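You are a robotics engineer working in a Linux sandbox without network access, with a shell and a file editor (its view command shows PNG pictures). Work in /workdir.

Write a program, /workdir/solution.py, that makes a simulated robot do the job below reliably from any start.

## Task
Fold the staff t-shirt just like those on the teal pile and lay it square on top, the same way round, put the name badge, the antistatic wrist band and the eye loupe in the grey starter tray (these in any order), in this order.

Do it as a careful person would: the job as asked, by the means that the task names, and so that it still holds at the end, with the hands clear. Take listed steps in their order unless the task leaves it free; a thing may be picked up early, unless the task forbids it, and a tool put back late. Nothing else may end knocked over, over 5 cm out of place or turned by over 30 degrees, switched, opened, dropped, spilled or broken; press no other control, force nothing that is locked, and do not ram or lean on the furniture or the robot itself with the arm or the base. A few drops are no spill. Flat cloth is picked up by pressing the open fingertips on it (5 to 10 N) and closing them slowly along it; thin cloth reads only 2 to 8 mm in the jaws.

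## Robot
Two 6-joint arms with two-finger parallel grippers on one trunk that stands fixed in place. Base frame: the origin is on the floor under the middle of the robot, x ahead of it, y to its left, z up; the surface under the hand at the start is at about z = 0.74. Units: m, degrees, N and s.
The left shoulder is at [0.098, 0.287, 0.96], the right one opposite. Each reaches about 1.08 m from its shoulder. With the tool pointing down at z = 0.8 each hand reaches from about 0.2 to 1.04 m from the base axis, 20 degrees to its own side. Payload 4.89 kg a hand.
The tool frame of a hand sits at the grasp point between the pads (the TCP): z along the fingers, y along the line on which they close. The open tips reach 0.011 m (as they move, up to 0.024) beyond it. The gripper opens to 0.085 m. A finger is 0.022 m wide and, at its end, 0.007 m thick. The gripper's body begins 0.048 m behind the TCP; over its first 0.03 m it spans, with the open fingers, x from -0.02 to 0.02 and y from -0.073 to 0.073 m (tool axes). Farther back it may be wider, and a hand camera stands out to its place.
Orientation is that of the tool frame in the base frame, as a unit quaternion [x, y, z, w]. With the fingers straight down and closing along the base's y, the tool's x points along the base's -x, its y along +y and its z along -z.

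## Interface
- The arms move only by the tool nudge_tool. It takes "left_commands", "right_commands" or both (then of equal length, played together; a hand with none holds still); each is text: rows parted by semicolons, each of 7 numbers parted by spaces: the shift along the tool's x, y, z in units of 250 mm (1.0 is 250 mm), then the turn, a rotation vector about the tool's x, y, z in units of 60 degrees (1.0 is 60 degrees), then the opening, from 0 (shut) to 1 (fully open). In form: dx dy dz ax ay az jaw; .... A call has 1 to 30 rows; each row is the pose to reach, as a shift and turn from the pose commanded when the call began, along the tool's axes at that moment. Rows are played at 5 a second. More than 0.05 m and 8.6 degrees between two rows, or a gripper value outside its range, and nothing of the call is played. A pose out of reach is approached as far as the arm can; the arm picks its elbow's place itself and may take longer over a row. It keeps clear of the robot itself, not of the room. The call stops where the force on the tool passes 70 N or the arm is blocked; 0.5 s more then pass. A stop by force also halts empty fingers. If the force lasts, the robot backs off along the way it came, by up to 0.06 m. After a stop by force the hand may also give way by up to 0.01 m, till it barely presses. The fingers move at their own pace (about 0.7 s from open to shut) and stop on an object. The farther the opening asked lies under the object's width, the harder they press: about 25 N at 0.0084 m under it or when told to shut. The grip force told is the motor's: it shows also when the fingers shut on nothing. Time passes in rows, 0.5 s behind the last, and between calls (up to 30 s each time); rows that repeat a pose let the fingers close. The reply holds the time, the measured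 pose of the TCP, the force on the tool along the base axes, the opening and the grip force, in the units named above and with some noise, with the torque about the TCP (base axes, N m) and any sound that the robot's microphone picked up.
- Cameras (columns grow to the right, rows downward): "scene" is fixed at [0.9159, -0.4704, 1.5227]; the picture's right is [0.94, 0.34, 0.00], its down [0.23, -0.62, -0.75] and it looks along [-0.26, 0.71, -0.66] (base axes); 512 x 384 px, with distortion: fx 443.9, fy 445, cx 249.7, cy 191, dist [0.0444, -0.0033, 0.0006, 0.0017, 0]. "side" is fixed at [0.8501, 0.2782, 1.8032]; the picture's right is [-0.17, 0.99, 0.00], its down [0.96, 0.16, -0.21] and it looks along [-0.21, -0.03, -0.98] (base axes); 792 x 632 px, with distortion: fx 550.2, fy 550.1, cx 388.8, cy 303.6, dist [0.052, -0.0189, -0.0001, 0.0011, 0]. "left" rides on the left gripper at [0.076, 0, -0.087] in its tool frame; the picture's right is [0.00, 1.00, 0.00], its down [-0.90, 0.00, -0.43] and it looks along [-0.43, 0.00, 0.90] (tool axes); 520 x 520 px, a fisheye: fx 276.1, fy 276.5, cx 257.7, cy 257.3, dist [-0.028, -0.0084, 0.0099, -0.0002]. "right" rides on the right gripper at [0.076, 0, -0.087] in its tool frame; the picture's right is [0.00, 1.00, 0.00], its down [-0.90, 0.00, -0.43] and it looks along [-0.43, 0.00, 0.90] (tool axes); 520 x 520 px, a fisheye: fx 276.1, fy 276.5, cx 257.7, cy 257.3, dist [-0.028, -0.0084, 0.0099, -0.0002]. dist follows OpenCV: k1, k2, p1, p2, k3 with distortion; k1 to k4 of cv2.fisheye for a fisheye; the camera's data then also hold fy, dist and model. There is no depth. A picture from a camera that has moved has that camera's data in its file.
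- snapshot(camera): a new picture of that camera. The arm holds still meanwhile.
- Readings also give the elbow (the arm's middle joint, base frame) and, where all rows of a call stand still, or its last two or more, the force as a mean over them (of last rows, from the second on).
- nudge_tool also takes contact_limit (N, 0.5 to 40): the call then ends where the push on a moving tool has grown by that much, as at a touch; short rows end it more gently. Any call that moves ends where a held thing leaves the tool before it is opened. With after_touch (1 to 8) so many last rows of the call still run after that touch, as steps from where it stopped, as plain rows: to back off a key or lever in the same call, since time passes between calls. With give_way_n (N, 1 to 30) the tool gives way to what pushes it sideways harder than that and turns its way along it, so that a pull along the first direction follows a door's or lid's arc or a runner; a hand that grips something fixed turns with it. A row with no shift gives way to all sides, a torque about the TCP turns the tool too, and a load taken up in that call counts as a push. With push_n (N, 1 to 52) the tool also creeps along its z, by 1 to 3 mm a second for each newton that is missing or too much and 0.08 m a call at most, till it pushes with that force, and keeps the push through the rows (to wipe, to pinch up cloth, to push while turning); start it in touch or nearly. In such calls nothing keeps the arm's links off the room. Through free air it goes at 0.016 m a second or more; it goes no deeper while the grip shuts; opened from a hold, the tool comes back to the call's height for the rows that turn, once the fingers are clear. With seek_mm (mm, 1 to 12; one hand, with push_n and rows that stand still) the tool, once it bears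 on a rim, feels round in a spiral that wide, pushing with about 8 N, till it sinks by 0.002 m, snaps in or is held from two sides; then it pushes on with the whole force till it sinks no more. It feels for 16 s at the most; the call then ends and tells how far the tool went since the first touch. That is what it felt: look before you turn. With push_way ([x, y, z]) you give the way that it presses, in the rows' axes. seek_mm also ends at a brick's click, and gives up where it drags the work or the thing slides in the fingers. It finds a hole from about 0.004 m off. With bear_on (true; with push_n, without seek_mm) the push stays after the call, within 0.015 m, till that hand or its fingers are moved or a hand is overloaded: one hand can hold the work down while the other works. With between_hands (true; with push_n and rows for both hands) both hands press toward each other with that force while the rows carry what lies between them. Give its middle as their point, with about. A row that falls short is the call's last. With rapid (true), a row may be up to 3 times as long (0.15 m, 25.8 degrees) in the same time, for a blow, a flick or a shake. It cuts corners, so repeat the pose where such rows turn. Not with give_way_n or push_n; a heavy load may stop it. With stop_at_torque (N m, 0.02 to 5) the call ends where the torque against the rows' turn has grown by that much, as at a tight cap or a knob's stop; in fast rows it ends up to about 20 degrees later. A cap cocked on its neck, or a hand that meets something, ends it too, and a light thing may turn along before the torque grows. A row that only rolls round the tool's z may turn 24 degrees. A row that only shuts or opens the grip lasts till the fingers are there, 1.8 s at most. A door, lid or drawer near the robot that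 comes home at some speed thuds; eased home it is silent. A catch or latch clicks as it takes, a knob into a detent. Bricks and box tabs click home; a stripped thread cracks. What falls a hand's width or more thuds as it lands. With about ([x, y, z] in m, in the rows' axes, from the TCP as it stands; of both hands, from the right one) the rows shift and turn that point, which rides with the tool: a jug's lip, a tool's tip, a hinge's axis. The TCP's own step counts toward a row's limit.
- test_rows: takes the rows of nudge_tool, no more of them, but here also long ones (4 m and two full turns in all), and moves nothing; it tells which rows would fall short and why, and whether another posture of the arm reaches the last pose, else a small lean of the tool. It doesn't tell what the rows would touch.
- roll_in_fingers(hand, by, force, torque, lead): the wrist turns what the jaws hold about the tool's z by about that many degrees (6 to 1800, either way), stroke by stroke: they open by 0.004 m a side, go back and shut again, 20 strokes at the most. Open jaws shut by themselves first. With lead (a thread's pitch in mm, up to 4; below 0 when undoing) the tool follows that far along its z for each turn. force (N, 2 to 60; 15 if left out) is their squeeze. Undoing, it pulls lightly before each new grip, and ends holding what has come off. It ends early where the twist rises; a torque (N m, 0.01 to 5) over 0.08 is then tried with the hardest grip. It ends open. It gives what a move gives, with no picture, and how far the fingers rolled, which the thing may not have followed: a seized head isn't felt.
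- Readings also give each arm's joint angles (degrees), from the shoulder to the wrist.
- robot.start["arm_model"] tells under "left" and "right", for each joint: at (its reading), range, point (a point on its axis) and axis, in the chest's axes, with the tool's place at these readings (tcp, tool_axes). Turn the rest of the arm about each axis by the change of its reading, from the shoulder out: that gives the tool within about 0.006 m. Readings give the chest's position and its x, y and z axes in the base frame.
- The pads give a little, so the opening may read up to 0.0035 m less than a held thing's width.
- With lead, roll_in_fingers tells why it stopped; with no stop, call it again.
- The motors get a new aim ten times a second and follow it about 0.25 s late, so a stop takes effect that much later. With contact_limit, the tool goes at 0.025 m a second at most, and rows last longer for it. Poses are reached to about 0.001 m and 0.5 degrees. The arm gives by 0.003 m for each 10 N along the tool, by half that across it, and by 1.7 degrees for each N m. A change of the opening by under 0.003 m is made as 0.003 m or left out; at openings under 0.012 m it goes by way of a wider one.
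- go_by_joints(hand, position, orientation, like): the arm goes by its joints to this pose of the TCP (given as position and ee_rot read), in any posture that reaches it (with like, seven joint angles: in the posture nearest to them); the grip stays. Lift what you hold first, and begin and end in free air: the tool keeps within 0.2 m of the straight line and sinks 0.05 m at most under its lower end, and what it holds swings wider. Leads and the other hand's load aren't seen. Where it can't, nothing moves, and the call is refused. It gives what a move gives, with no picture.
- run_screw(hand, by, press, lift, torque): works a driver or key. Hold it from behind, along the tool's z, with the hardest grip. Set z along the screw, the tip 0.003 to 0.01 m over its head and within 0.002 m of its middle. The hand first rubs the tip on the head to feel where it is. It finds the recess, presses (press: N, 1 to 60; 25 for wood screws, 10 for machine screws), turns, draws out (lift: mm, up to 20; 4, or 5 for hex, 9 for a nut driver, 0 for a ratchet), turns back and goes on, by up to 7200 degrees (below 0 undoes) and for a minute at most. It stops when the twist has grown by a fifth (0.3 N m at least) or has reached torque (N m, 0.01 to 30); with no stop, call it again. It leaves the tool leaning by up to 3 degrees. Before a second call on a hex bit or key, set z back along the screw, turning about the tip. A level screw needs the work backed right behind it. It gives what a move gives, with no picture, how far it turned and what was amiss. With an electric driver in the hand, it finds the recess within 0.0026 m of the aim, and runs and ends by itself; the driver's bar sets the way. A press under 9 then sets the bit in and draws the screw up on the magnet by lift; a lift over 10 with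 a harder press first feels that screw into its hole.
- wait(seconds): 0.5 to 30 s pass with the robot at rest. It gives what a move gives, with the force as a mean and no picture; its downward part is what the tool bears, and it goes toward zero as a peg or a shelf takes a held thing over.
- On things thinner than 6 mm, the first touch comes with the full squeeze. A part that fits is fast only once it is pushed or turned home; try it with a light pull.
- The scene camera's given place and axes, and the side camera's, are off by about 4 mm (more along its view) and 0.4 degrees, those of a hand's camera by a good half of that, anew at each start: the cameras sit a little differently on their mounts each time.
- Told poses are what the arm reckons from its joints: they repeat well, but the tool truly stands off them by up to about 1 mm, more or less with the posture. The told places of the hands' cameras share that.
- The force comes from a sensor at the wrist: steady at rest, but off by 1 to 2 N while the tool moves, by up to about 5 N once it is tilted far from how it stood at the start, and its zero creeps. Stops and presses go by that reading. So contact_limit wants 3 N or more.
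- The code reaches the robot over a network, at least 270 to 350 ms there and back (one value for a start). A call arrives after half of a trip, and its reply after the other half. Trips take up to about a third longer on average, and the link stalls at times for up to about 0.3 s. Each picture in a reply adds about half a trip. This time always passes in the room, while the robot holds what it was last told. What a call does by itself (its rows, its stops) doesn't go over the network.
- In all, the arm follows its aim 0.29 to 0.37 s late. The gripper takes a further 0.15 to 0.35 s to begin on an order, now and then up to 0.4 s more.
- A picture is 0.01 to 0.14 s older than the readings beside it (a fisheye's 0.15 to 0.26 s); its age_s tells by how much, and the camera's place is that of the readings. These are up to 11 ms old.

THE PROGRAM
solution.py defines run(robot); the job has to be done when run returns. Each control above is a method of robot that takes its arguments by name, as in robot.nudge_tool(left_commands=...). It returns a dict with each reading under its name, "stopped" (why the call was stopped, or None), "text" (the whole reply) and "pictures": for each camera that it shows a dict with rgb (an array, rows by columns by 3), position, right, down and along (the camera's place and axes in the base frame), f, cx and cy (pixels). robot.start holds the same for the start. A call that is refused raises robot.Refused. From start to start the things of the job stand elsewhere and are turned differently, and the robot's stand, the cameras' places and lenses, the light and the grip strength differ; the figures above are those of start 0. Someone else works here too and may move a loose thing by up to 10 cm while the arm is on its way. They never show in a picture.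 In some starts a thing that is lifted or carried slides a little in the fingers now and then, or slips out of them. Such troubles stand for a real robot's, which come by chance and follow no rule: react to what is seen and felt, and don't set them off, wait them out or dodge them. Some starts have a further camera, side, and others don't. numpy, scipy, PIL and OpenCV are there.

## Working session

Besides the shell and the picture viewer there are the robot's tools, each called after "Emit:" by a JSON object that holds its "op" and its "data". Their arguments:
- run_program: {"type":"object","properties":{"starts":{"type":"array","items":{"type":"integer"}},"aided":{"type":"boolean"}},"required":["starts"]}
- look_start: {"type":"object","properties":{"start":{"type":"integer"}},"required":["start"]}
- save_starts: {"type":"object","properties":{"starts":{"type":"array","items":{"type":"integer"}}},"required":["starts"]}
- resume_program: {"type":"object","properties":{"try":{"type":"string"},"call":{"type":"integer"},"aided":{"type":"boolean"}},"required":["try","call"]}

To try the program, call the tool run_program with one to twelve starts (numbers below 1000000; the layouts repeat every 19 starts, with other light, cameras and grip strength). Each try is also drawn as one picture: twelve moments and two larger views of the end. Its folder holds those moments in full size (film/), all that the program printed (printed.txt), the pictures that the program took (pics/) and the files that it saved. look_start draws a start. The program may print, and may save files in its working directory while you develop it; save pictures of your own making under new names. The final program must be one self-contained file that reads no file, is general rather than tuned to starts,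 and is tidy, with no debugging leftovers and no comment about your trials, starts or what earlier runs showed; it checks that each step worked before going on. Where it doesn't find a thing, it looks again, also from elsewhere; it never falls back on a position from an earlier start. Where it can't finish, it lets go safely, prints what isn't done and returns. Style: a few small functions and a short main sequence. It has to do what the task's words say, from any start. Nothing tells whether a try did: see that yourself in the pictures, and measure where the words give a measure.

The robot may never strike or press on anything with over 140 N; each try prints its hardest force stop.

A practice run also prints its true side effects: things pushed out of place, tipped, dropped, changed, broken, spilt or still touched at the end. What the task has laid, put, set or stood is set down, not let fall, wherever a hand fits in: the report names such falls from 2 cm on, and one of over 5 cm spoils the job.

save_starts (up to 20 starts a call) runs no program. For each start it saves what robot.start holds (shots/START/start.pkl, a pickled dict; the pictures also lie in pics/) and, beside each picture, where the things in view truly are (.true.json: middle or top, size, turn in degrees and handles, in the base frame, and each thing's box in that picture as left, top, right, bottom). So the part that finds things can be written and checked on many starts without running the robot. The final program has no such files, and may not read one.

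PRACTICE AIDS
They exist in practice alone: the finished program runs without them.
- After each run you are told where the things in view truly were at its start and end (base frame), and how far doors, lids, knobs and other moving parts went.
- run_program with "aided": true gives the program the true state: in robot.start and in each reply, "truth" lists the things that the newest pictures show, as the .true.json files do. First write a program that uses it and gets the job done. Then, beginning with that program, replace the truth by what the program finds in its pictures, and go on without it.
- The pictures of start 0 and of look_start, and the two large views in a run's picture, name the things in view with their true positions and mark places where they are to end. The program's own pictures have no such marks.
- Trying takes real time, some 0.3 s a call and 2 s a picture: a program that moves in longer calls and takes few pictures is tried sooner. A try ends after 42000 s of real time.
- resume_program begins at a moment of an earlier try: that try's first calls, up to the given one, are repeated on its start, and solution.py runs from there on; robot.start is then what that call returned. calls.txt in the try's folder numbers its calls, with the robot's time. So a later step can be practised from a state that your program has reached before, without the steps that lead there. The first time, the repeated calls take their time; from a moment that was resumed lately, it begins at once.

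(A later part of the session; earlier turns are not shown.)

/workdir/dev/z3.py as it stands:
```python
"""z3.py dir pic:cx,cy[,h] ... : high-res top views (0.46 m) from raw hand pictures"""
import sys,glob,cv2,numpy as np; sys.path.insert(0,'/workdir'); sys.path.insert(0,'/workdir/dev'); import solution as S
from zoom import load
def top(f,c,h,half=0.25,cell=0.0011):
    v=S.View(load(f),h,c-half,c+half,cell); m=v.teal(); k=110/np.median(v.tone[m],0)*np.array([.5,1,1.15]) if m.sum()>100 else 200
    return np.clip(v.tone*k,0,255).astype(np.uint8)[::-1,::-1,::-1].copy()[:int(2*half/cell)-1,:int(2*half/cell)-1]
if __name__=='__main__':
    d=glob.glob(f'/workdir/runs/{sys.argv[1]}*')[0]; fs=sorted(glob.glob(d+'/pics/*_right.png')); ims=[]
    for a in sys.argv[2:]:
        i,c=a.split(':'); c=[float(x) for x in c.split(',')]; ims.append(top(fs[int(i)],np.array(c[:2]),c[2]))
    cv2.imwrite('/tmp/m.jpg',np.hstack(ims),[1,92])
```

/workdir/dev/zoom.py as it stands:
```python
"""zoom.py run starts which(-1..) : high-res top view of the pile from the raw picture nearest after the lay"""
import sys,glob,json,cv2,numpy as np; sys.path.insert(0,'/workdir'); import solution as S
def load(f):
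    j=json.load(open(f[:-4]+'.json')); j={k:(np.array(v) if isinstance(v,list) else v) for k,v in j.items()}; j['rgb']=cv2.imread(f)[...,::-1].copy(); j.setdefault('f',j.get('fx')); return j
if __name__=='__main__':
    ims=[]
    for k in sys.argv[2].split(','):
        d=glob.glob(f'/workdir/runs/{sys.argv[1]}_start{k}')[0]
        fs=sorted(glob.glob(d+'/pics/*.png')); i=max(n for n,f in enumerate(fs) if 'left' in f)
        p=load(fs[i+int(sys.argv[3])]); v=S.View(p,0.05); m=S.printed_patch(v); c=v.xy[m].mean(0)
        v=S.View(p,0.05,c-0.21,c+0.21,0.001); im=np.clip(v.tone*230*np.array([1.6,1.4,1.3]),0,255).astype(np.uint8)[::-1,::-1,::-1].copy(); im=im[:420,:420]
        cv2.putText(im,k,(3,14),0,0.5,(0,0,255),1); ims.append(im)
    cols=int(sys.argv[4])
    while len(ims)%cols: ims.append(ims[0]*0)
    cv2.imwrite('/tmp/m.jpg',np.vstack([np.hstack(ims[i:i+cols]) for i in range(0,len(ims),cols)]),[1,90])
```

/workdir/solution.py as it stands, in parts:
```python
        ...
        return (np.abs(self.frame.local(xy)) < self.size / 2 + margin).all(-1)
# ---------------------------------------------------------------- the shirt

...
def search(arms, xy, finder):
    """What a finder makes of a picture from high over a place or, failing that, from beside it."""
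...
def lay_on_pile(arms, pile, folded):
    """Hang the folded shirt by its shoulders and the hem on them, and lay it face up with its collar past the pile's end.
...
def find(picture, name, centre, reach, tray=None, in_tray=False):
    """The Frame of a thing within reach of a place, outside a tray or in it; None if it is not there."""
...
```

View /tmp/m.jpg

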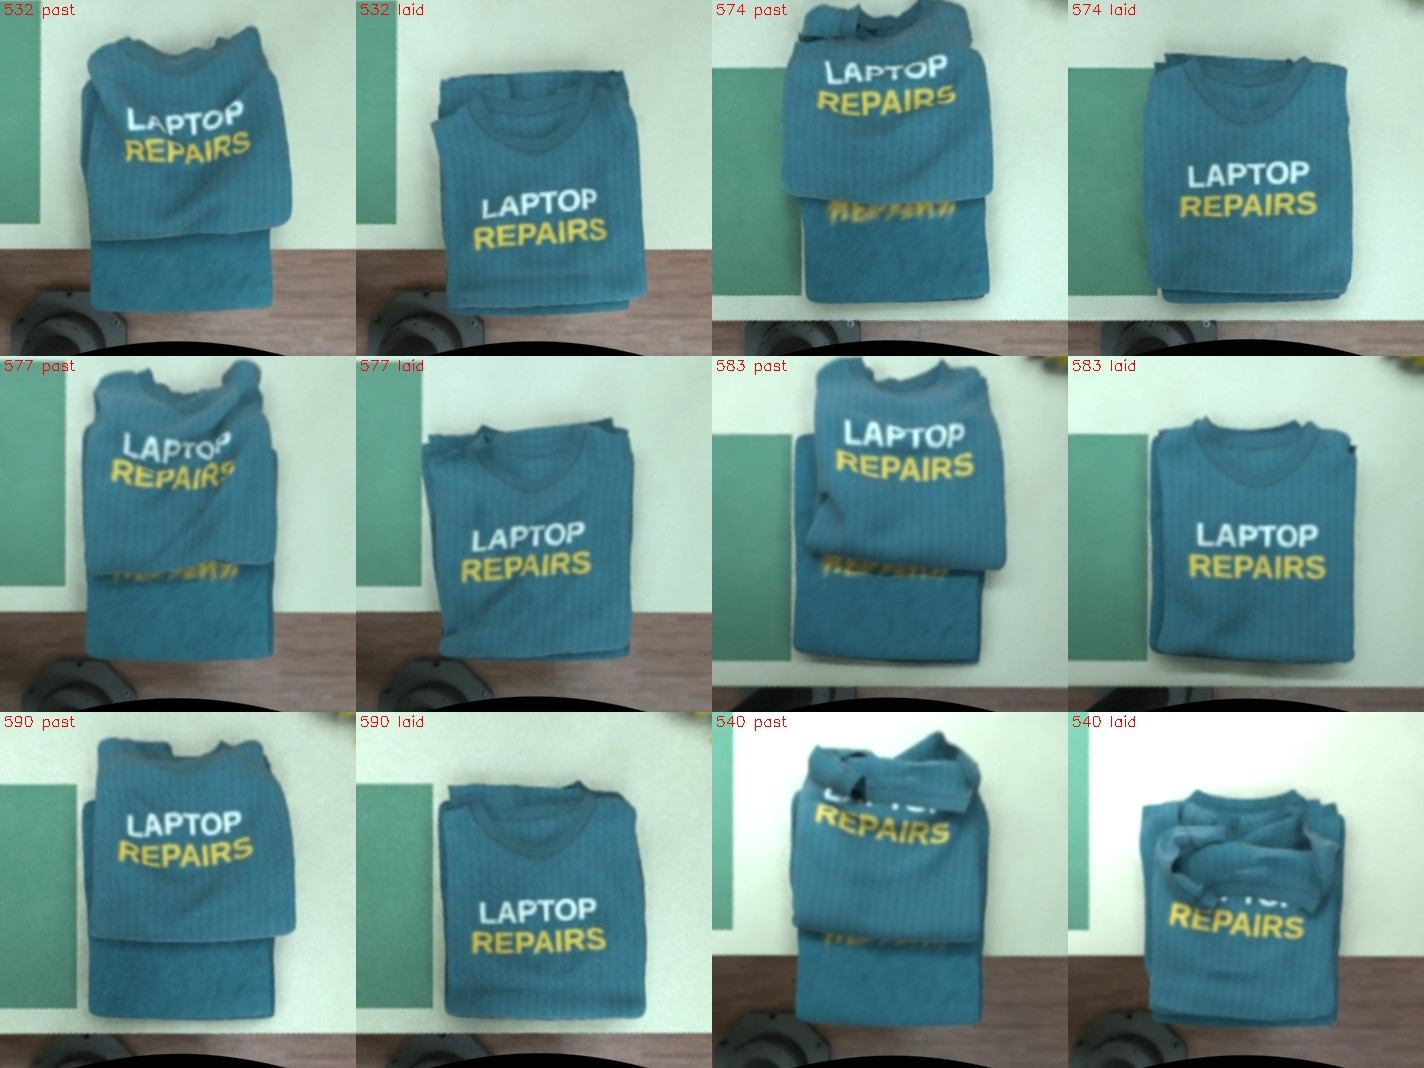

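```bash
cd /workdir; ls runs/038_start487/pics; python3 - <<'E'
import sys,glob,cv2,numpy as np
sys.path.insert(0,'/workdir'); sys.path.insert(0,'/workdir/dev')
from z3 import top
import json
fs=sorted(glob.glob('/workdir/runs/038_start487/pics/*_right.png'))
print(fs)
ims=[]
for f in fs:
    j=json.load(open(f[:-4]+'.json')); p=np.array(j['position']); print(f,p)
    ims.append(top(f,p[:2]+[0.08,0],0.02,0.36,0.0016))
while len(ims)%3: ims.append(ims[0]*0)
cv2.imwrite('/tmp/m.jpg',np.vstack([np.hstack(ims[i:i+3]) for i in range(0,len(ims),3)]),[1,90])
E
cat runs/038_start487/trace.txt | cut -c1-420
```

```text
067_right.json
067_right.png
069_right.json
069_right.png
079_right.json
079_right.png
085_right.json
085_right.png
090_right.json
090_right.png
095_scene.json
095_scene.png
101_right.json
101_right.png
111_right.json
111_right.png
['/workdir/runs/038_start487/pics/067_right.png', '/workdir/runs/038_start487/pics/069_right.png', '/workdir/runs/038_start487/pics/079_right.png', '/workdir/runs/038_start487/pics/085_right.png', '/workdir/runs/038_start487/pics/090_right.png', '/workdir/runs/038_start487/pics/101_right.png', '/workdir/runs/038_start487/pics/111_right.png']
/workdir/runs/038_start487/pics/067_right.png [ 0.6401 -0.1222  1.2593]
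/workdir/runs/038_start487/pics/069_right.png [ 0.6403 -0.1169  1.2595]
/workdir/runs/038_start487/pics/079_right.png [0.6439 0.0211 1.2603]
/workdir/runs/038_start487/pics/085_right.png [ 0.6935 -0.3317  1.2112]
/workdir/runs/038_start487/pics/090_right.png [ 0.6077 -0.3264  1.2107]
/workdir/runs/038_start487/pics/101_right.png [ 0.5767 -0.3195  1.2185]
/workdir/runs/038_start487/pics/111_right.png [ 0.5757 -0.3219  1.218 ]
   t=174.0/2780 l[0.45, 0.299, 1.104] f[0.4, 0.2, -0.3] w42.5 r[0.727, -0.112, 1.184] f[-0.3, 0.6, -0.7] w85.1  
        own [[0.683, 0.234, 0.751], [0.765, 0.216, 0.754], [0.672, -0.301, 0.779], [0.746, -0.286, 0.745]] neck [0.678, -0.433, 0.742] open 0.52 top 0.78 corners [[0.84, 0.218, 0.756], [0.571, 0.229, 0.742], [0.56, -0.42, 0.751], [0.815, -0.426, 0.761]]
   t=180.2/2794 l[0.573, -0.402, 0.772] f[0.4, 0.4, 1.8] w47.5 r[0.797, -0.416, 0.775] f[-0.2, 0.6, -0.2] w47.2  
        own [[0.683, 0.234, 0.751], [0.765, 0.216, 0.754], [0.672, -0.301, 0.778], [0.746, -0.286, 0.745]] neck [0.678, -0.433, 0.742] open 0.52 top 0.78 corners [[0.84, 0.218, 0.756], [0.571, 0.229, 0.742], [0.562, -0.419, 0.751], [0.81, -0.434, 0.748]]
   t=188.2/2937 l[0.574, -0.402, 0.771] f[1.4, 1.7, 7.3] w5.6 r[0.797, -0.416, 0.775] f[0.2, 0.3, -0.4] w47.2 {'push_n': 7, 'push_way': [0.259, 0.0018, 0.9659]} 
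        own [[0.682, 0.228, 0.751], [0.766, 0.208, 0.754], [0.664, -0.308, 0.778], [0.738, -0.296, 0.745]] neck [0.668, -0.44, 0.742] open 0.52 top 0.781 corners [[0.84, 0.209, 0.743], [0.571, 0.225, 0.742], [0.591, -0.456, 0.752], [0.802, -0.441, 0.747]]
   t=192.1/3042 l[0.574, -0.402, 0.772] f[0.9, 0.8, 5.8] w5.6 r[0.797, -0.416, 0.768] f[0.2, 1.3, 6.5] w4.0 {'push_n': 7, 'push_way': [0.0021, 0.006, 1.0]} 
        own [[0.683, 0.221, 0.751], [0.766, 0.201, 0.754], [0.672, -0.311, 0.777], [0.738, -0.302, 0.745]] neck [0.674, -0.438, 0.752] open 0.51 top 0.782 corners [[0.84, 0.202, 0.743], [0.572, 0.217, 0.743], [0.594, -0.455, 0.753], [0.813, -0.416, 0.741]]
   t=194.8/3109 l[0.574, -0.398, 1.016] f[0.7, 0.7, 0.9] w3.6 r[0.796, -0.416, 1.014] f[0.1, 0.9, -1.9] w4.0  
        own [[0.692, 0.098, 0.751], [0.775, 0.075, 0.754], [0.736, -0.341, 0.84], [0.734, -0.376, 0.878]] neck [0.678, -0.454, 0.974] open 0.42 top 1.012 corners [[0.849, 0.074, 0.743], [0.581, 0.098, 0.742], [0.595, -0.447, 0.988], [0.812, -0.416, 0.987]]
   t=200.1/3243 l[0.588, 0.154, 0.788] f[1.3, 0.0, 2.0] w3.6 r[0.821, 0.138, 0.79] f[-0.7, 0.1, -0.3] w4.0  
        own [[0.699, 0.141, 0.745], [0.78, 0.12, 0.745], [0.848, 0.014, 0.766], [0.541, -0.012, 0.741]] neck [0.708, 0.152, 0.774] open 0.27 top 0.8 corners [[0.839, 0.141, 0.764], [0.568, 0.155, 0.763], [0.556, -0.137, 0.761], [0.827, -0.155, 0.761]]
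   t=203.8/3331 l[0.577, 0.22, 0.886] f[0.7, 0.6, 1.0] w42.5 r[0.814, 0.189, 0.887] f[-0.5, 1.0, -0.5] w42.8  
        own [[0.699, 0.142, 0.746], [0.778, 0.118, 0.748], [0.848, 0.014, 0.767], [0.541, -0.013, 0.741]] neck [0.713, 0.175, 0.742] open 0.29 top 0.784 corners [[0.832, 0.159, 0.749], [0.568, 0.172, 0.76], [0.556, -0.137, 0.761], [0.827, -0.155, 0.76]]
   t=207.6/3334 l[0.45, 0.3, 1.103] f[0.1, -0.3, 0.2] w42.5 r[0.73, 0.028, 1.184] f[-0.4, 1.0, -0.6] w85.1  
        own [[0.699, 0.142, 0.746], [0.778, 0.118, 0.748], [0.848, 0.014, 0.767], [0.541, -0.013, 0.741]] neck [0.713, 0.175, 0.742] open 0.29 top 0.784 corners [[0.832, 0.159, 0.749], [0.568, 0.172, 0.76], [0.556, -0.137, 0.761], [0.827, -0.155, 0.76]]
   t=215.1/3344 l[0.45, 0.3, 1.103] f[0.3, -0.7, 0.2] w42.5 r[0.755, -0.777, 0.757] f[-0.4, -0.5, 0.0] w85.1  
        own [[0.699, 0.142, 0.746], [0.778, 0.118, 0.748], [0.848, 0.014, 0.767], [0.541, -0.013, 0.741]] neck [0.713, 0.175, 0.742] open 0.29 top 0.784 corners [[0.832, 0.159, 0.749], [0.568, 0.172, 0.76], [0.556, -0.137, 0.761], [0.827, -0.155, 0.76]]
   t=220.0/3356 l[0.45, 0.3, 1.103] f[0.7, 0.1, 0.5] w42.5 r[0.75, -0.489, 0.757] f[-0.8, -0.8, -0.3] w85.1  
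        own [[0.699, 0.142, 0.746], [0.778, 0.118, 0.748], [0.848, 0.014, 0.767], [0.541, -0.013, 0.741]] neck [0.713, 0.175, 0.742] open 0.29 top 0.784 corners [[0.832, 0.159, 0.749], [0.568, 0.172, 0.76], [0.556, -0.137, 0.761], [0.827, -0.155, 0.76]]
   t=221.9/3360 l[0.45, 0.3, 1.103] f[0.6, 0.2, -0.4] w42.5 r[0.751, -0.515, 0.902] f[-0.6, 0.7, -1.1] w85.1  
        own [[0.699, 0.142, 0.746], [0.778, 0.118, 0.748], [0.848, 0.014, 0.767], [0.541, -0.013, 0.741]] neck [0.713, 0.175, 0.742] open 0.29 top 0.784 corners [[0.832, 0.159, 0.749], [0.568, 0.172, 0.76], [0.556, -0.137, 0.761], [0.827, -0.155, 0.76]]
   t=225.6/3363 l[0.45, 0.3, 1.103] f[0.6, 0.0, -0.1] w42.5 r[0.768, -0.332, 1.123] f[0.0, 0.3, -0.7] w85.1  
        own [[0.699, 0.142, 0.746], [0.778, 0.118, 0.748], [0.848, 0.014, 0.767], [0.541, -0.013, 0.741]] neck [0.713, 0.175, 0.742] open 0.29 top 0.784 corners [[0.832, 0.159, 0.749], [0.568, 0.172, 0.76], [0.556, -0.137, 0.761], [0.827, -0.155, 0.76]]
# pile 0.003
   t=231.4/3372 l[0.45, 0.3, 1.103] f[0.3, -0.2, 0.1] w42.5 r[0.847, -0.324, 0.76] f[0.8, 0.6, -0.4] w85.1  
        own [[0.699, 0.142, 0.746], [0.778, 0.118, 0.748], [0.848, 0.014, 0.767], [0.541, -0.013, 0.741]] neck [0.713, 0.175, 0.742] open 0.29 top 0.784 corners [[0.832, 0.159, 0.749], [0.568, 0.172, 0.76], [0.556, -0.137, 0.761], [0.827, -0.155, 0.76]]
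   t=233.4/3374 l[0.45, 0.3, 1.103] f[-0.2, -0.4, 0.0] w42.5 r[0.872, -0.324, 0.904] f[0.4, 0.6, -1.3] w85.1  
        own [[0.699, 0.142, 0.746], [0.778, 0.118, 0.748], [0.848, 0.014, 0.767], [0.541, -0.013, 0.741]] neck [0.713, 0.175, 0.742] open 0.29 top 0.784 corners [[0.832, 0.159, 0.749], [0.568, 0.172, 0.76], [0.556, -0.137, 0.761], [0.827, -0.155, 0.76]]
   t=236.1/3377 l[0.45, 0.3, 1.103] f[0.3, -0.3, 0.1] w42.5 r[0.683, -0.327, 1.123] f[0.1, 0.5, -0.7] w85.1  
        own [[0.699, 0.142, 0.746], [0.778, 0.118, 0.748], [0.848, 0.014, 0.767], [0.541, -0.013, 0.741]] neck [0.713, 0.175, 0.742] open 0.29 top 0.784 corners [[0.832, 0.159, 0.749], [0.568, 0.172, 0.76], [0.556, -0.137, 0.761], [0.827, -0.155, 0.76]]
# pile 0.003
   t=241.1/3393 l[0.576, 0.143, 0.78] f[0.3, -0.5, 0.5] w75.6 r[0.829, 0.131, 0.779] f[0.0, 0.4, -0.3] w75.2  
        own [[0.699, 0.142, 0.746], [0.778, 0.118, 0.748], [0.848, 0.014, 0.767], [0.541, -0.013, 0.741]] neck [0.713, 0.175, 0.742] open 0.29 top 0.784 corners [[0.832, 0.159, 0.747], [0.567, 0.172, 0.759], [0.556, -0.137, 0.761], [0.827, -0.155, 0.76]]
   t=251.0/3678 l[0.575, 0.143, 0.771] f[1.7, 1.2, 6.8] w6.8 r[0.83, 0.132, 0.77] f[-1.2, 0.0, 7.7] w7.6 {'push_n': 7, 'push_way': [0.0742, 0.0002, 0.9972]} 
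        own [[0.7, 0.152, 0.745], [0.777, 0.123, 0.757], [0.845, 0.032, 0.767], [0.541, 0.006, 0.741]] neck [0.72, 0.166, 0.746] open 0.26 top 0.788 corners [[0.848, 0.138, 0.748], [0.55, 0.147, 0.757], [0.554, -0.119, 0.749], [0.827, -0.139, 0.76]]
   t=255.1/3764 l[0.568, 0.046, 1.114] f[1.4, 0.6, 0.3] w5.9 r[0.824, 0.027, 1.112] f[-1.4, 1.1, -1.5] w7.2  
        own [[0.798, 0.116, 0.789], [0.768, 0.037, 1.084], [0.845, -0.009, 1.007], [0.608, 0.063, 0.941]] neck [0.716, 0.06, 1.085] open 0.11 top 1.124 corners [[0.854, 0.076, 0.825], [0.588, 0.079, 0.91], [0.547, 0.045, 1.096], [0.848, -0.065, 0.86]]
   t=261.7/3882 l[0.532, -0.188, 1.118] f[0.5, -0.8, 0.5] w4.9 r[0.537, -0.448, 1.116] f[0.5, 1.4, -1.8] w7.2  
        own [[0.605, -0.435, 0.784], [0.54, -0.391, 1.087], [0.51, -0.47, 1.011], [0.553, -0.229, 0.942]] neck [0.557, -0.334, 1.088] open 0.1 top 1.127 corners [[0.594, -0.462, 0.841], [0.536, -0.168, 1.094], [0.533, -0.167, 1.104], [0.463, -0.481, 0.873]]
   t=266.9/3969 l[0.812, -0.187, 0.833] f[0.6, -0.6, 1.2] w4.9 r[0.817, -0.45, 0.831] f[-0.7, 1.3, -0.2] w7.2  
        own [[0.621, -0.432, 0.786], [0.813, -0.394, 0.798], [0.723, -0.47, 0.821], [0.707, -0.249, 0.795]] neck [0.834, -0.333, 0.802] open 0.25 top 0.844 corners [[0.827, -0.451, 0.797], [0.817, -0.166, 0.811], [0.586, -0.198, 0.795], [0.55, -0.464, 0.804]]
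   t=270.2/4018 l[0.8, -0.177, 0.93] f[0.8, 0.3, 0.4] w51.1 r[0.817, -0.45, 0.932] f[0.4, 1.0, -1.4] w51.7  
        own [[0.62, -0.432, 0.785], [0.81, -0.397, 0.791], [0.718, -0.473, 0.813], [0.706, -0.25, 0.795]] neck [0.852, -0.335, 0.742] open 0.27 top 0.832 corners [[0.854, -0.447, 0.778], [0.84, -0.179, 0.762], [0.583, -0.198, 0.794], [0.549, -0.464, 0.798]]
   t=275.6/4027 l[0.448, 0.299, 1.104] f[0.3, -0.4, 0.1] w51.1 r[0.664, -0.319, 1.144] f[-0.1, 0.4, -0.4] w85.1  
        own [[0.62, -0.432, 0.785], [0.81, -0.397, 0.791], [0.718, -0.473, 0.813], [0.706, -0.25, 0.795]] neck [0.852, -0.335, 0.742] open 0.27 top 0.832 corners [[0.854, -0.447, 0.778], [0.84, -0.179, 0.762], [0.583, -0.198, 0.794], [0.549, -0.464, 0.798]]
   t=280.5/4044 l[0.579, -0.197, 0.814] f[0.3, -0.1, 1.1] w51.1 r[0.581, -0.443, 0.817] f[0.6, 0.7, 3.2] w51.7  
        own [[0.621, -0.43, 0.781], [0.81, -0.398, 0.789], [0.715, -0.476, 0.811], [0.706, -0.25, 0.795]] neck [0.852, -0.336, 0.743] open 0.27 top 0.828 corners [[0.861, -0.441, 0.769], [0.84, -0.179, 0.762], [0.582, -0.197, 0.79], [0.545, -0.463, 0.787]]
   t=288.8/4207 l[0.58, -0.196, 0.809] f[2.5, -0.6, 6.7] w2.0 r[0.581, -0.443, 0.814] f[1.4, -0.1, 7.1] w5.6 {'push_n': 7, 'push_way': [-0.0028, -0.0, 1.0]} 
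        own [[0.622, -0.429, 0.781], [0.805, -0.4, 0.789], [0.713, -0.477, 0.809], [0.703, -0.249, 0.794]] neck [0.846, -0.329, 0.746] open 0.27 top 0.827 corners [[0.85, -0.444, 0.78], [0.836, -0.173, 0.77], [0.58, -0.187, 0.78], [0.558, -0.476, 0.78]]
   t=290.7/4243 l[0.585, -0.198, 0.812] f[-0.1, -0.4, 0.6] w63.5 r[0.581, -0.443, 0.814] f[1.1, -0.2, 6.6] w5.6  
        own [[0.622, -0.429, 0.781], [0.805, -0.4, 0.789], [0.713, -0.477, 0.809], [0.704, -0.25, 0.795]] neck [0.846, -0.329, 0.746] open 0.27 top 0.828 corners [[0.85, -0.445, 0.779], [0.836, -0.174, 0.77], [0.576, -0.206, 0.787], [0.558, -0.476, 0.78]]
   t=294.6/4340 l[0.586, -0.198, 0.808] f[0.3, 0.3, 7.4] w4.0 r[0.581, -0.443, 0.814] f[0.8, 0.8, 6.9] w5.6 {'push_n': 7, 'push_way': [-0.0028, -0.0, 1.0]} 
        own [[0.621, -0.43, 0.781], [0.805, -0.4, 0.789], [0.713, -0.477, 0.809], [0.703, -0.249, 0.794]] neck [0.846, -0.328, 0.746] open 0.27 top 0.827 corners [[0.85, -0.444, 0.78], [0.835, -0.173, 0.77], [0.583, -0.188, 0.782], [0.558, -0.476, 0.78]]
   t=297.2/4427 l[0.514, -0.192, 0.817] f[-0.5, -1.6, -2.0] w3.6 r[0.505, -0.444, 0.82] f[1.5, 0.9, 0.4] w3.2  
        own [[0.613, -0.428, 0.78], [0.743, -0.398, 0.79], [0.657, -0.475, 0.81], [0.637, -0.252, 0.794]] neck [0.797, -0.32, 0.781] open 0.27 top 0.831 corners [[0.823, -0.397, 0.781], [0.764, -0.172, 0.789], [0.502, -0.188, 0.792], [0.501, -0.473, 0.779]]
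   t=300.4/4486 l[0.513, -0.178, 0.91] f[-1.3, -1.1, -2.4] w42.8 r[0.48, -0.444, 0.92] f[0.3, 0.3, -1.1] w42.5  
        own [[0.613, -0.428, 0.78], [0.745, -0.396, 0.786], [0.659, -0.474, 0.811], [0.638, -0.253, 0.794]] neck [0.796, -0.321, 0.781] open 0.28 top 0.834 corners [[0.823, -0.398, 0.781], [0.764, -0.171, 0.788], [0.497, -0.189, 0.789], [0.499, -0.474, 0.781]]
   t=305.3/4493 l[0.451, 0.3, 1.103] f[0.7, 0.1, -0.4] w42.8 r[0.663, -0.32, 1.143] f[-0.3, 0.7, -0.5] w85.1  
        own [[0.613, -0.428, 0.78], [0.745, -0.396, 0.786], [0.659, -0.474, 0.811], [0.638, -0.253, 0.794]] neck [0.796, -0.321, 0.781] open 0.28 top 0.834 corners [[0.823, -0.398, 0.781], [0.764, -0.171, 0.788], [0.497, -0.189, 0.789], [0.499, -0.474, 0.781]]
```

View /tmp/m.jpg

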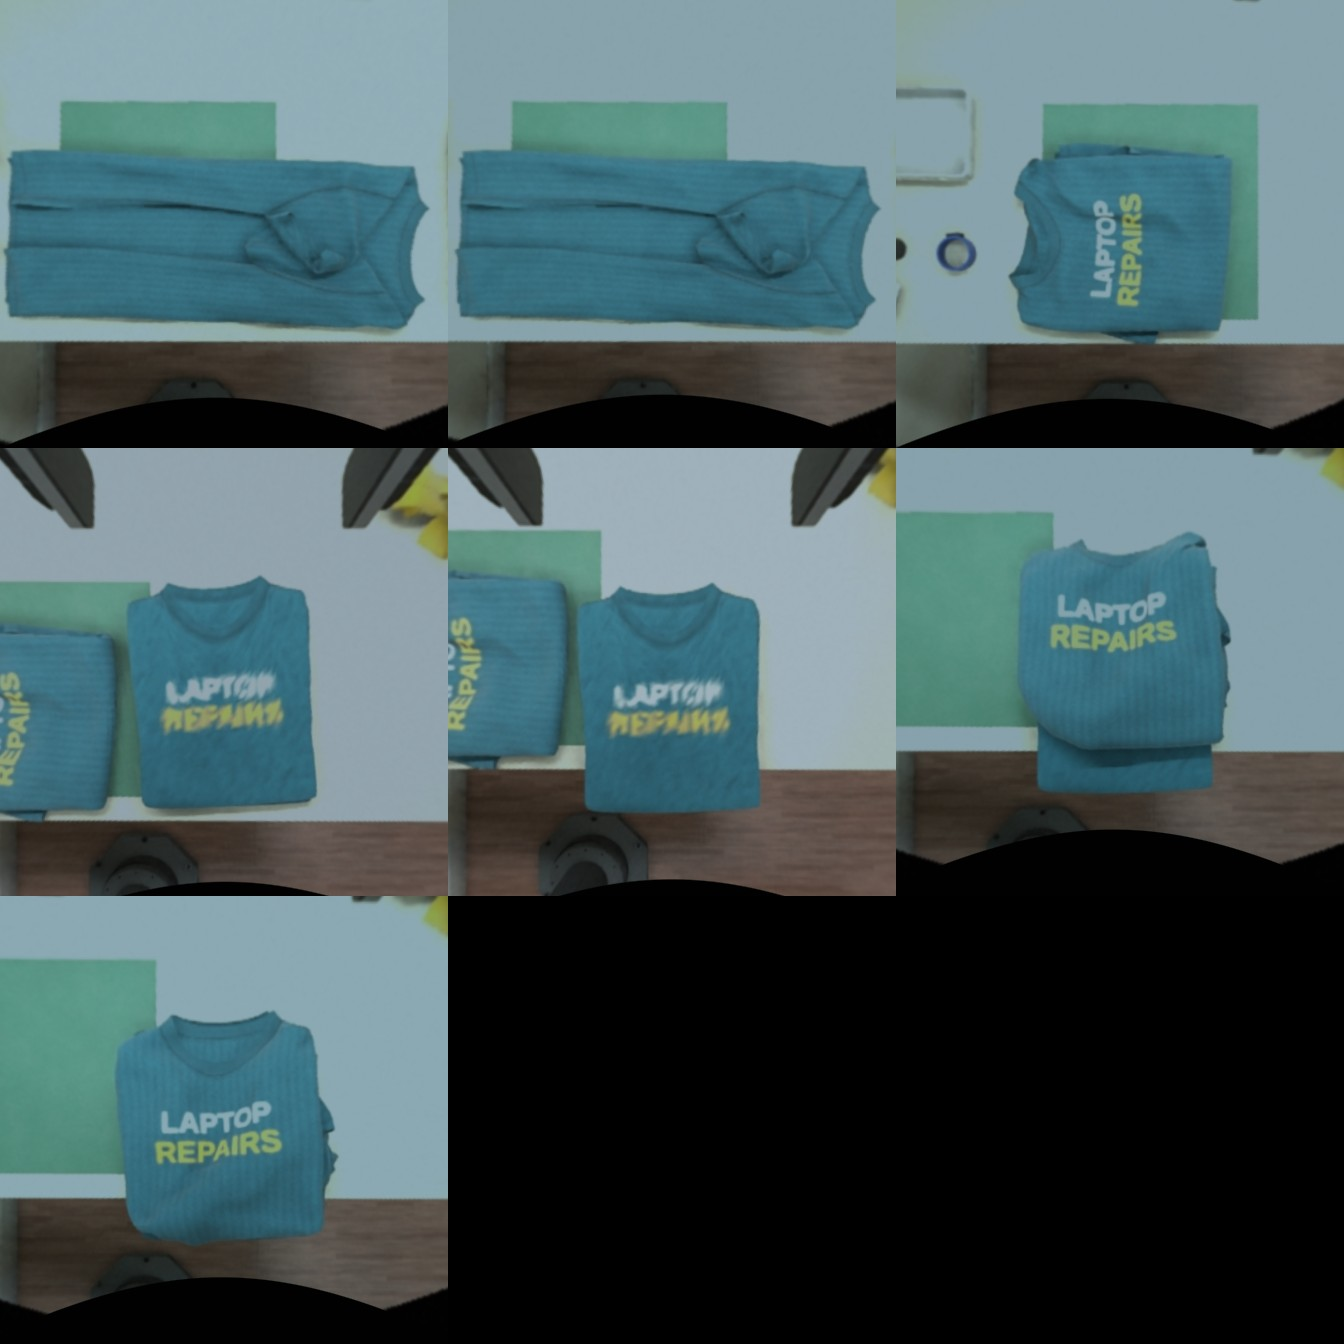

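```bash
cd /workdir; for n in 025 026 027 028 030 033; do echo "=========== $n"; python3 - <<E
import re,glob
s=open(glob.glob('/workdir/runs/${n}_start487/solution.py')[0]).read()
m=re.search(r'def lay_on_pile.*?\n\n\n',s,re.S)
print(m[0] if m else 'none')
m=re.search(r'^V = .*',s,re.M); print(m[0] if m else '')
E
cat runs/${n}_start487/printed.txt; done 2>&1 | cut -c1-200 | head -230
```

```text
=========== 025
def lay_on_pile(arms, pile, folded):
    """Hang the folded shirt by its shoulders and the hem on them, turn it, and lay it face up along the pile."""
    depth, gap = np.clip(2 * folded.length - 0.62, 0.1, 0.14), 0.08      # from the collar to just past the hem
    v, drop = depth - gap / 2 - folded.length / 2, folded.length - depth + 0.012
    us = folded.sides(v + 0.02)
    take_by_corners(arms, folded, {hand: (u, v) for hand, u in zip(SIDE, us)}, 0.014, gap / 0.085, (0, 0), 8)
    yaws, turn, high = dict(arms.yaw), wrap(pile.frame.down - 180 - folded.frame.down), pile.height + drop + 0.06
    lifted, start = folded.frame.world((0, v + 0.17)), pile.frame.world((0, pile.size[1] / 2 + 0.012))
    lead = 0    # how much further from the fold than the right hand the left one holds

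    def pose(middle, share, height, laid=0, step=0.03):
        bar = Frame(middle, folded.frame.down + turn * share)
        return {hand: dict(at=above(bar.world((u, laid * SIDE[hand] * lead / 2)), height + (1 - laid) * SIDE[hand] * lead / 2),
                           yaw=yaws[hand] + turn * share, tilt=15 * (hand == 'left'))
                for hand, u in zip(SIDE, us - us.mean())} | {'step': step}

    def over_pile(ahead, height):
        return pose(pile.frame.world((0, pile.size[1] / 2 - ahead)), 1, pile.height + height, max(0, ahead / drop), 0.022)
    arms.go(pose(folded.frame.world((us.mean(), v + 0.09)), 0, 0.17), pose(lifted, 0, high), {'rows': 6})
    arms.check('left', 'right')
    lead = swing_of(arms, Frame(lifted, folded.frame.down), high - drop, folded.widths[1]) * (us[1] - us[0]) / drop
    arms.go(*[pose(lifted + (start - lifted) * t, t, high) for t in np.linspace(0, 1, 4)], {'rows': 5})
    arms.check('left', 'right')
    arms.go(over_pile(-0.012, drop + 0.01), over_pile(0.07, drop - 0.05), over_pile(0.75 * drop, 0.25 * drop + 0.035),
            over_pile(drop, 0.026))
    arms.check('left', 'right')
    arms.let_go('left', 'right', opening=0.6)



V = {}
[0.73, -0.146] 180.138 [0.669, 0.362]
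aside 99 w [0.052, 0.084] l 0.204 skew 0.003 out 0.011
pinch 0.0 41.2
Traceback (most recent call last):
  File "solution.py", line 1007, in run
    lay_on_pile(arms, pile, folded)
    ~~~~~~~~~~~^^^^^^^^^^^^^^^^^^^^
  File "solution.py", line 777, in lay_on_pile
    take_by_corners(arms, folded, {hand: (u, v) for hand, u in zip(SIDE, us)}, 0.014, gap / 0.085, (0, 0), 8)
    ~~~~~~~~~~~~~~~^^^^^^^^^^^^^^^^^^^^^^^^^^^^^^^^^^^^^^^^^^^^^^^^^^^^^^^^^^^^^^^^^^^^^^^^^^^^^^^^^^^^^^^^^^
  File "solution.py", line 723, in take_by_corners
    arms.pinch(opening, 0.003, lean, **{hand: (above(folded.frame.world(spots[hand]), height), folded.frame.down + turn)
    ~~~~~~~~~~^^^^^^^^^^^^^^^^^^^^^^^^^^^^^^^^^^^^^^^^^^^^^^^^^^^^^^^^^^^^^^^^^^^^^^^^^^^^^^^^^^^^^^^^^^^^^^^^^^^^^^^^^^
  File "solution.py", line 240, in pinch
    self.go({hand: dict(at=p + [0, 0, 0.01], rot=self.rot(hand), jaw=opening + 0.15), 'rows': 3},
    ~~~~~~~^^^^^^^^^^^^^^^^^^^^^^^^^^^^^^^^^^^^^^^^^^^^^^^^^^^^^^^^^^^^^^^^^^^^^^^^^^^^^^^^^^^^^^
  File "solution.py", line 208, in go
    stopped = self.play({hand: path[1:] for hand, path in paths.items()}, **options)
  File "solution.py", line 171, in play
    raise Trouble(refusal) from None
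<run_path>.Trouble: 1.09118 is not a number from 0 to 1
=========== 026
def lay_on_pile(arms, pile, folded):
    """Hang the folded shirt by its shoulders and the hem on them, turn it, and lay it face up along the pile."""
    depth, gap = np.clip(2 * folded.length - 0.62, 0.1, 0.14), 0.08      # from the collar to just past the hem
    v, drop = depth - gap / 2 - folded.length / 2, folded.length - depth + 0.012
    us = folded.sides(v + 0.02)
    take_by_corners(arms, folded, {hand: (u, v) for hand, u in zip(SIDE, us)}, 0.014, gap / 0.085, (0, 0), 8)
    yaws, turn, high = dict(arms.yaw), wrap(pile.frame.down - 180 - folded.frame.down), pile.height + drop + 0.06
    lifted, start = folded.frame.world((0, v + 0.17)), pile.frame.world((0, pile.size[1] / 2 + 0.012))
    lead = 0    # how much further from the fold than the right hand the left one holds

    def pose(middle, share, height, laid=0, step=0.03):
        bar = Frame(middle, folded.frame.down + turn * share)
        return {hand: dict(at=above(bar.world((u, laid * SIDE[hand] * lead / 2)), height + (1 - laid) * SIDE[hand] * lead / 2),
                           yaw=yaws[hand] + turn * share, tilt=15 * (hand == 'left'))
                for hand, u in zip(SIDE, us - us.mean())} | {'step': step}

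    def over_pile(ahead, height):
        return pose(pile.frame.world((0, pile.size[1] / 2 - ahead)), 1, pile.height + height, max(0, ahead / drop), 0.022)
    arms.go(pose(folded.frame.world((us.mean(), v + 0.09)), 0, 0.17), pose(lifted, 0, high), {'rows': 6})
    arms.check('left', 'right')
    lead = swing_of(arms, Frame(lifted, folded.frame.down), high - drop, folded.widths[1]) * (us[1] - us[0]) / drop
    arms.go(*[pose(lifted + (start - lifted) * t, t, high) for t in np.linspace(0, 1, 4)], {'rows': 5})
    arms.check('left', 'right')
    arms.go(over_pile(-0.012, drop + 0.01), over_pile(0.07, drop - 0.05), over_pile(0.75 * drop, 0.25 * drop + 0.035),
            over_pile(drop, 0.026))
    arms.check('left', 'right')
    arms.let_go('left', 'right', opening=0.6)



V = {}
[0.644, -0.338] 181.333 [0.284, 0.356]
aside 91 w [0.287, 0.28] l 0.37 skew -0.005 out 0.008
pinch 8.8 7.2
hanging 0.003 lying 0
{'left': np.float64(-88.66666666666666), 'right': np.float64(-88.66666666666666)}
laid over [-0.001, -0.012] [0.012, -0.002] print [-0.003, 0.024] -2
laid over [0.001, 0.06] [0.013, -0.001] print
laid over [0.004, 0.111] [0.029, -0.001] print [0.004, 0.039] 0
=========== 027
def lay_on_pile(arms, pile, folded):
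    """Hang the folded shirt by its shoulders and the hem on them, turn it, and lay it face up along the pile."""
    depth, gap = np.clip(2 * folded.length - 0.62, 0.1, 0.14), 0.08      # from the collar to just past the hem
    v, drop = depth - gap / 2 - folded.length / 2, folded.length - depth + 0.012
    us = folded.sides(v + 0.02)
    take_by_corners(arms, folded, {hand: (u, v) for hand, u in zip(SIDE, us)}, 0.014, gap / 0.085, (0, 0), 8)
    yaws, turn, high = dict(arms.yaw), wrap(pile.frame.down - 180 - folded.frame.down), pile.height + drop + 0.06
    lifted, start = folded.frame.world((0, v + 0.17)), pile.frame.world((0, pile.size[1] / 2 + 0.012))
    lead = 0    # how much further from the fold than the right hand the left one holds

    def pose(middle, share, height, laid=0, step=0.03):
        bar = Frame(middle, folded.frame.down + turn * share)
        return {hand: dict(at=above(bar.world((u, laid * SIDE[hand] * lead / 2)), height + (1 - laid) * SIDE[hand] * lead / 2),
                           yaw=yaws[hand] + turn * share, tilt=15 * (hand == 'left'))
                for hand, u in zip(SIDE, us - us.mean())} | {'step': step}

    def over_pile(ahead, height):
        return pose(pile.frame.world((0, pile.size[1] / 2 - ahead)), 1, pile.height + height, max(0, ahead / drop), 0.022)
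    arms.go(pose(folded.frame.world((us.mean(), v + 0.09)), 0, 0.17), pose(lifted, 0, high), {'rows': 6})
    arms.check('left', 'right')
    lead = swing_of(arms, Frame(lifted, folded.frame.down), high - drop, folded.widths[1]) * (us[1] - us[0]) / drop
    arms.go(*[pose(lifted + (start - lifted) * t, t, high) for t in np.linspace(0, 1, 4)], {'rows': 5})
    arms.check('left', 'right')
    arms.go(over_pile(-0.012, drop + 0.01), over_pile(0.07, drop - 0.05), over_pile(0.75 * drop, 0.25 * drop + 0.035),
            over_pile(drop, 0.026))
    arms.check('left', 'right')
    arms.let_go('left', 'right', opening=0.6)



V = {}
, approached as far as the arm can: row 10 (row 10: joint 3 at its end (1 is at the shoulder); short by 0.012 m and 0.0 degrees)
r
Traceback (most recent call last):
  File "solution.py", line 1011, in run
    arms.go(leg(0, 0.026, jaw=0.22, rows=3), leg(0.11, 0.026, 0.015), leg(0.12, 0.1, 0.015, step=0.03))
    ~~~~~~~^^^^^^^^^^^^^^^^^^^^^^^^^^^^^^^^^^^^^^^^^^^^^^^^^^^^^^^^^^^^^^^^^^^^^^^^^^^^^^^^^^^^^^^^^^^^
  File "solution.py", line 208, in go
    stopped = self.play({hand: path[1:] for hand, path in paths.items()}, **options)
  File "solution.py", line 180, in play
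    raise Trouble('an arm cannot follow its path')
<run_path>.Trouble: an arm cannot follow its path
=========== 028
def lay_on_pile(arms, pile, folded):
    """Hang the folded shirt by its shoulders and the hem on them, turn it, and lay it face up along the pile."""
    depth, gap = np.clip(2 * folded.length - 0.62, 0.1, 0.14), 0.08      # from the collar to just past the hem
    v, drop = depth - gap / 2 - folded.length / 2, folded.length - depth + 0.012
    us = folded.sides(v + 0.02)
    take_by_corners(arms, folded, {hand: (u, v) for hand, u in zip(SIDE, us)}, 0.014, gap / 0.085, (0, 0), 8)
    yaws, turn, high = dict(arms.yaw), wrap(pile.frame.down - 180 - folded.frame.down), pile.height + drop + 0.06
    lifted, start = folded.frame.world((0, v + 0.17)), pile.frame.world((0, pile.size[1] / 2 + 0.012))
    lead = 0    # how much further from the fold than the right hand the left one holds

    def pose(middle, share, height, laid=0, step=0.03):
        bar = Frame(middle, folded.frame.down + turn * share)
        return {hand: dict(at=above(bar.world((u, laid * SIDE[hand] * lead / 2)), height + (1 - laid) * SIDE[hand] * lead / 2),
                           yaw=yaws[hand] + turn * share, tilt=15 * (hand == 'left'))
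                for hand, u in zip(SIDE, us - us.mean())} | {'step': step}

    def over_pile(ahead, height):
        return pose(pile.frame.world((0, pile.size[1] / 2 - ahead)), 1, pile.height + height, max(0, ahead / drop), 0.022)
    arms.go(pose(folded.frame.world((us.mean(), v + 0.09)), 0, 0.17), pose(lifted, 0, high), {'rows': 6})
    arms.check('left', 'right')
    lead = swing_of(arms, Frame(lifted, folded.frame.down), high - drop, folded.widths[1]) * (us[1] - us[0]) / drop
    arms.go(*[pose(lifted + (start - lifted) * t, t, high) for t in np.linspace(0, 1, 4)], {'rows': 5})
    arms.check('left', 'right')
    arms.go(over_pile(-0.012, drop + 0.01), over_pile(0.07, drop - 0.05), over_pile(0.75 * drop, 0.25 * drop + 0.035),
            over_pile(drop, 0.026))
    arms.check('left', 'right')
    arms.let_go('left', 'right', opening=0.6)



V = {}
laid over [0.005, 0.037] [0.046, -0.001] print [0.01, -0.013] -16
=========== 030
def lay_on_pile(arms, pile, folded):
    """Hang the folded shirt by its shoulders and the hem on them, turn it, and lay it face up along the pile."""
    depth, gap = np.clip(2 * folded.length - 0.62, 0.1, 0.14), 0.08      # from the collar to just past the hem
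    v, drop = depth - gap / 2 - folded.length / 2, folded.length - depth + 0.012
    us = folded.sides(v + 0.02)
    take_by_corners(arms, folded, {hand: (u, v) for hand, u in zip(SIDE, us)}, 0.014, gap / 0.085, (0, 0), 8)
    yaws, turn, high = dict(arms.yaw), wrap(pile.frame.down - 180 - folded.frame.down), pile.height + drop + 0.06
    lifted, start = folded.frame.world((0, v + 0.17)), pile.frame.world((0, pile.size[1] / 2 + 0.012))
    lead = 0    # how much further from the fold than the right hand the left one holds

    def pose(middle, share, height, laid=0, step=0.03):
        bar = Frame(middle, folded.frame.down + turn * share)
        return {hand: dict(at=above(bar.world((u, laid * SIDE[hand] * lead / 2)), height + (1 - laid) * SIDE[hand] * lead / 2),
                           yaw=yaws[hand] + turn * share, tilt=15 * (hand == 'left'))
                for hand, u in zip(SIDE, us - us.mean())} | {'step': step}

    def over_pile(ahead, height):
        return pose(pile.frame.world((0, pile.size[1] / 2 - ahead)), 1, pile.height + height, max(0, ahead / drop), 0.022)
    arms.go(pose(folded.frame.world((us.mean(), v + 0.09)), 0, 0.17), pose(lifted, 0, high), {'rows': 6})
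    arms.check('left', 'right')
    lead = swing_of(arms, Frame(lifted, folded.frame.down), high - drop, folded.widths[1]) * (us[1] - us[0]) / drop
    arms.go(*[pose(lifted + (start - lifted) * t, t, high) for t in np.linspace(0, 1, 4)], {'rows': 5})
    arms.check('left', 'right')
    arms.go(over_pile(-0.012, drop + 0.01), over_pile(0.07, drop - 0.05), over_pile(0.75 * drop, 0.25 * drop + 0.035),
            over_pile(drop, 0.026))
    arms.check('left', 'right')
    arms.let_go('left', 'right', opening=0.6)



V = {}
laid over [-0.001, -0.013] [0.011, -0.002] print [0.011, 0.023] -4
=========== 033
def lay_on_pile(arms, pile, folded):
    """Hang the folded shirt by its shoulders and the hem on them, turn it, and lay it face up along the pile."""
    depth, gap = np.clip(2 * folded.length - 0.62, 0.1, 0.14), 0.08      # from the collar to just past the hem
    v, drop = depth - gap / 2 - folded.length / 2, folded.length - depth + 0.012
    us = folded.sides(v + 0.02)
    take_by_corners(arms, folded, {hand: (u, v) for hand, u in zip(SIDE, us)}, 0.014, gap / 0.085, (0, 0), 8)
    yaws, turn, high = dict(arms.yaw), wrap(pile.frame.down - 180 - folded.frame.down), pile.height + drop + 0.06
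    lifted, start = folded.frame.world((0, v + 0.17)), pile.frame.world((0, pile.size[1] / 2 + 0.012))
    lead = 0    # how much further from the fold than the right hand the left one holds

    def pose(middle, share, height, laid=0, step=0.03):
        bar = Frame(middle, folded.frame.down + turn * share)
        return {hand: dict(at=above(bar.world((u, laid * SIDE[hand] * lead / 2)), height + (1 - laid) * SIDE[hand] * lead / 2),
                           yaw=yaws[hand] + turn * share, tilt=15 * (hand == 'left'))
                for hand, u in zip(SIDE, us - us.mean())} | {'step': step}
```

```bash
cd /workdir; for n in 022 024; do echo "=========== $n"; python3 - <<E
import re,glob
s=open('/workdir/dev/d_shirt_${n}.py').read()
m=re.search(r'def lay_on_pile.*?\n\n\n',s,re.S)
print(m[0][:1500] if m else 'none')
E
done; for n in 013 014 015 016 017 018 019 020 021 022 023; do ls -d runs/${n}_* | tr '\n' ' '; echo; done; grep -h "^V = \|^V.update\|^VARIANTS" -A3 runs/022_*/solution.py | sort | uniq -c | head -20;  grep -h "^V = \|^V.update\|^VARIANTS" -A3 runs/024_*/solution.py | sort | uniq -c | head
```

```text
=========== 022
def lay_on_pile(arms, pile, folded):
    """Hang the folded shirt by the corners of its collar end, turn it, and lay it face up along the pile."""
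    us = folded.sides(0.08 - folded.length / 2)
    v = V['depth'] - folded.length / 2
    take_by_corners(arms, folded, {hand: (u, v) for hand, u in zip(SIDE, us)}, 0.014, V['open'], (0, 0), 8)
    drop = folded.length / 2 - v - V['open'] * 0.04     # from the fingertips to the fold
    yaws, turn = dict(arms.yaw), wrap(pile.frame.down - 180 - folded.frame.down)

    def pose(middle, share, height, step, **lean):
        bar = Frame(middle, folded.frame.down + turn * share)
        return {hand: dict(at=above(bar.world((u, 0)), height), yaw=yaws[hand] + turn * share, **lean)
                for hand, u in zip(SIDE, us)} | {'step': step}

    def over_pile(ahead, height, **lean):
        return pose(pile.frame.world((0, pile.size[1] / 2 - ahead)), 1, pile.height + height, 0.022, **lean)
    lifted, start = folded.frame.world((0, v + 0.19)), pile.frame.world((0, pile.size[1] / 2 + 0.015))
    arms.go(pose(folded.frame.world((0, v + 0.1)), 0, 0.18, 0.03),
            *[pose(lifted + (start - lifted) * t, t, pile.height + drop + 0.07, 0.03) for t in np.linspace(0, 1, 4)],
            {'rows': 5})
    arms.check('left', 'right')
    arms.picture('scene')  # DBG
    arms.go(over_pile(-0.015, drop + 0.02), over_pile(0.07, drop - 0.04), over_pile(0.75 * drop, 0.25 * drop + 0.035),
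            over_pile(drop, 0.024, tilt=-24))
    arms.che
=========== 024
def lay_on_pile(arms, pile, folded):
    """Hang the folded shirt by its shoulders and the hem on them, turn it, and lay it face up along the pile."""
    depth = np.clip(2 * folded.length - 0.628, 0.075, 0.135)      # from the collar to just past the hem
    gap = min(V['gap'], depth - 0.017)
    v, drop = depth - gap / 2 - folded.length / 2, folded.length - depth + 0.012
    us = folded.sides(v + 0.02)
    take_by_corners(arms, folded, {hand: (u, v) for hand, u in zip(SIDE, us)}, 0.014, gap / 0.085, (0, 0), 8)
    yaws, turn, high = dict(arms.yaw), wrap(pile.frame.down - 180 - folded.frame.down), pile.height + drop + 0.06
    lifted, start = folded.frame.world((0, v + 0.17)), pile.frame.world((0, pile.size[1] / 2 + 0.012))
    lead = 0    # how much further from the fold than the right hand the left one holds

    def pose(middle, share, height, laid=0, step=0.03):
        bar = Frame(middle, folded.frame.down + turn * share)
        return {hand: dict(at=above(bar.world((u, laid * SIDE[hand] * lead / 2)), height + (1 - laid) * SIDE[hand] * lead / 2),
                           yaw=yaws[hand] + turn * share, tilt=15 * (hand == 'left'))
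                for hand, u in zip(SIDE, us - us.mean())} | {'step': step}

    def over_pile(ahead, height):
        return pose(pile.frame.world((0, pile.size[1] / 2 - ahead)), 1, pile.height + height, max(0, ahead / drop), 0.022)
    arms.go(pose(folded.frame.world((us.mean(), v + 0.09)), 0, 0.17), pose(lifted, 0, high), {'rows': 6})
    a
runs/013_start0 runs/013_start191 runs/013_start193 runs/013_start196 runs/013_start197 runs/013_start198 runs/013_start200 runs/013_start201 runs/013_start205 runs/013_start206 runs/013_start207 runs/013_start62 
runs/014_start230 runs/014_start240 runs/014_start252 runs/014_start262 runs/014_start266 runs/014_start269 
runs/015_start12 runs/015_start2 
runs/016_start0 runs/016_start1 runs/016_start2 runs/016_start3 runs/016_start4 runs/016_start5 
runs/017_start0 
runs/018_start288 runs/018_start297 runs/018_start313 runs/018_start319 runs/018_start327 runs/018_start331 
runs/019_start0 
runs/020_start345 runs/020_start349 runs/020_start354 runs/020_start357 runs/020_start362 runs/020_start365 runs/020_start369 runs/020_start374 runs/020_start380 runs/020_start391 runs/020_start394 runs/020_start397 
runs/021_start0 
runs/022_start399 runs/022_start401 runs/022_start405 runs/022_start411 runs/022_start419 runs/022_start426 runs/022_start430 runs/022_start433 runs/022_start440 runs/022_start441 runs/022_start442 runs/022_start454 
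runs/023_start0 
     24 
     11 --
     12 V = dict(drop=0, back=45, depth=0.047, open=0.7, comb=0.06, back_a=0.1, hem_b=0.0, drag=0, goal=0.052, hem_comb=0.03)
     12 V.update([dict(), dict(drag=0.085), dict(drag=0.085, hem_comb=0, goal=0.045)][START // 19 % 3])
     12 def run(robot):
     11 --
     12 V = dict(drop=0, hem_b=0.0, goal=0.167, hem_comb=0.06, taut=0.014, relay=0, gap=0.08, seam=(0.295, 0.752))
     12 if START % 2: V.update(taut=0, relay=1)
     12 if START // 2 % 2: V.update(gap=0.06)
     12 if START // 4 % 3 == 0: V.update(seam=(0.33, 0.56), hem_b=0.01)
```

```bash
cd /workdir; python3 - <<'E'
import re,glob
for n in range(1,24):
    ds=sorted(glob.glob('/workdir/runs/%03d_*'%n))
    if not ds: continue
    s=open(ds[0]+'/solution.py').read()
    i=s.find('# ---------------------------------------------------------------- the shirt')
    fs=re.findall(r'^def (\w+)',s[max(i,0):],re.M)
    print(n,len(ds),[f for f in fs if any(k in f for k in ('fold','flip','lay','pile','turn','half','carry'))])
E
ls runs/042_start577; python3 - <<'E'
import json,glob
f=sorted(glob.glob('/workdir/shots/*/pics/*scene*.true.json'))[0]; print(f)
for t in json.load(open(f)) if isinstance(json.load(open(f)),list) else json.load(open(f)).get('things',[]):
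    if 'shirt' in str(t.get('name','')) or 'pile' in str(t.get('name','')): print(t)
E
```

```text
calls.txt
film
film.png
pics
printed.txt
solution.py
trace.txt
v01_heap.png
v02_heap.png
v03_heap.png
v04_trail.png
v05_diagonal.png
v06_corner.png
v07_flat.png
v08_strip.png
v09_double.png
v10_aside.png
v11_past.png
v12_laid.png
v13_home.png
/workdir/shots/0/pics/000_scene.true.json
{'name': 'teal staff t-shirt', 'centre': [0.64, -0.113, 0.784], 'corners': [[0.743, -0.194, 0.75], [0.709, -0.042, 0.801], [0.555, -0.035, 0.743], [0.564, -0.255, 0.747]], 'top_z': 0.884, 'own_corners': [[0.545, -0.114, 0.744], [0.652, -0.095, 0.742], [0.55, -0.235, 0.752], [0.575, -0.048, 0.741]], 'lies_open': 0.12, 'neck': [0.748, -0.153, 0.744], 'box': [108, 288, 235, 388]}Traceback (most recent call last):
  File "<stdin>", line 5, in <module>
FileNotFoundError: [Errno 2] No such file or directory: '/workdir/runs/002_start1/solution.py'
```

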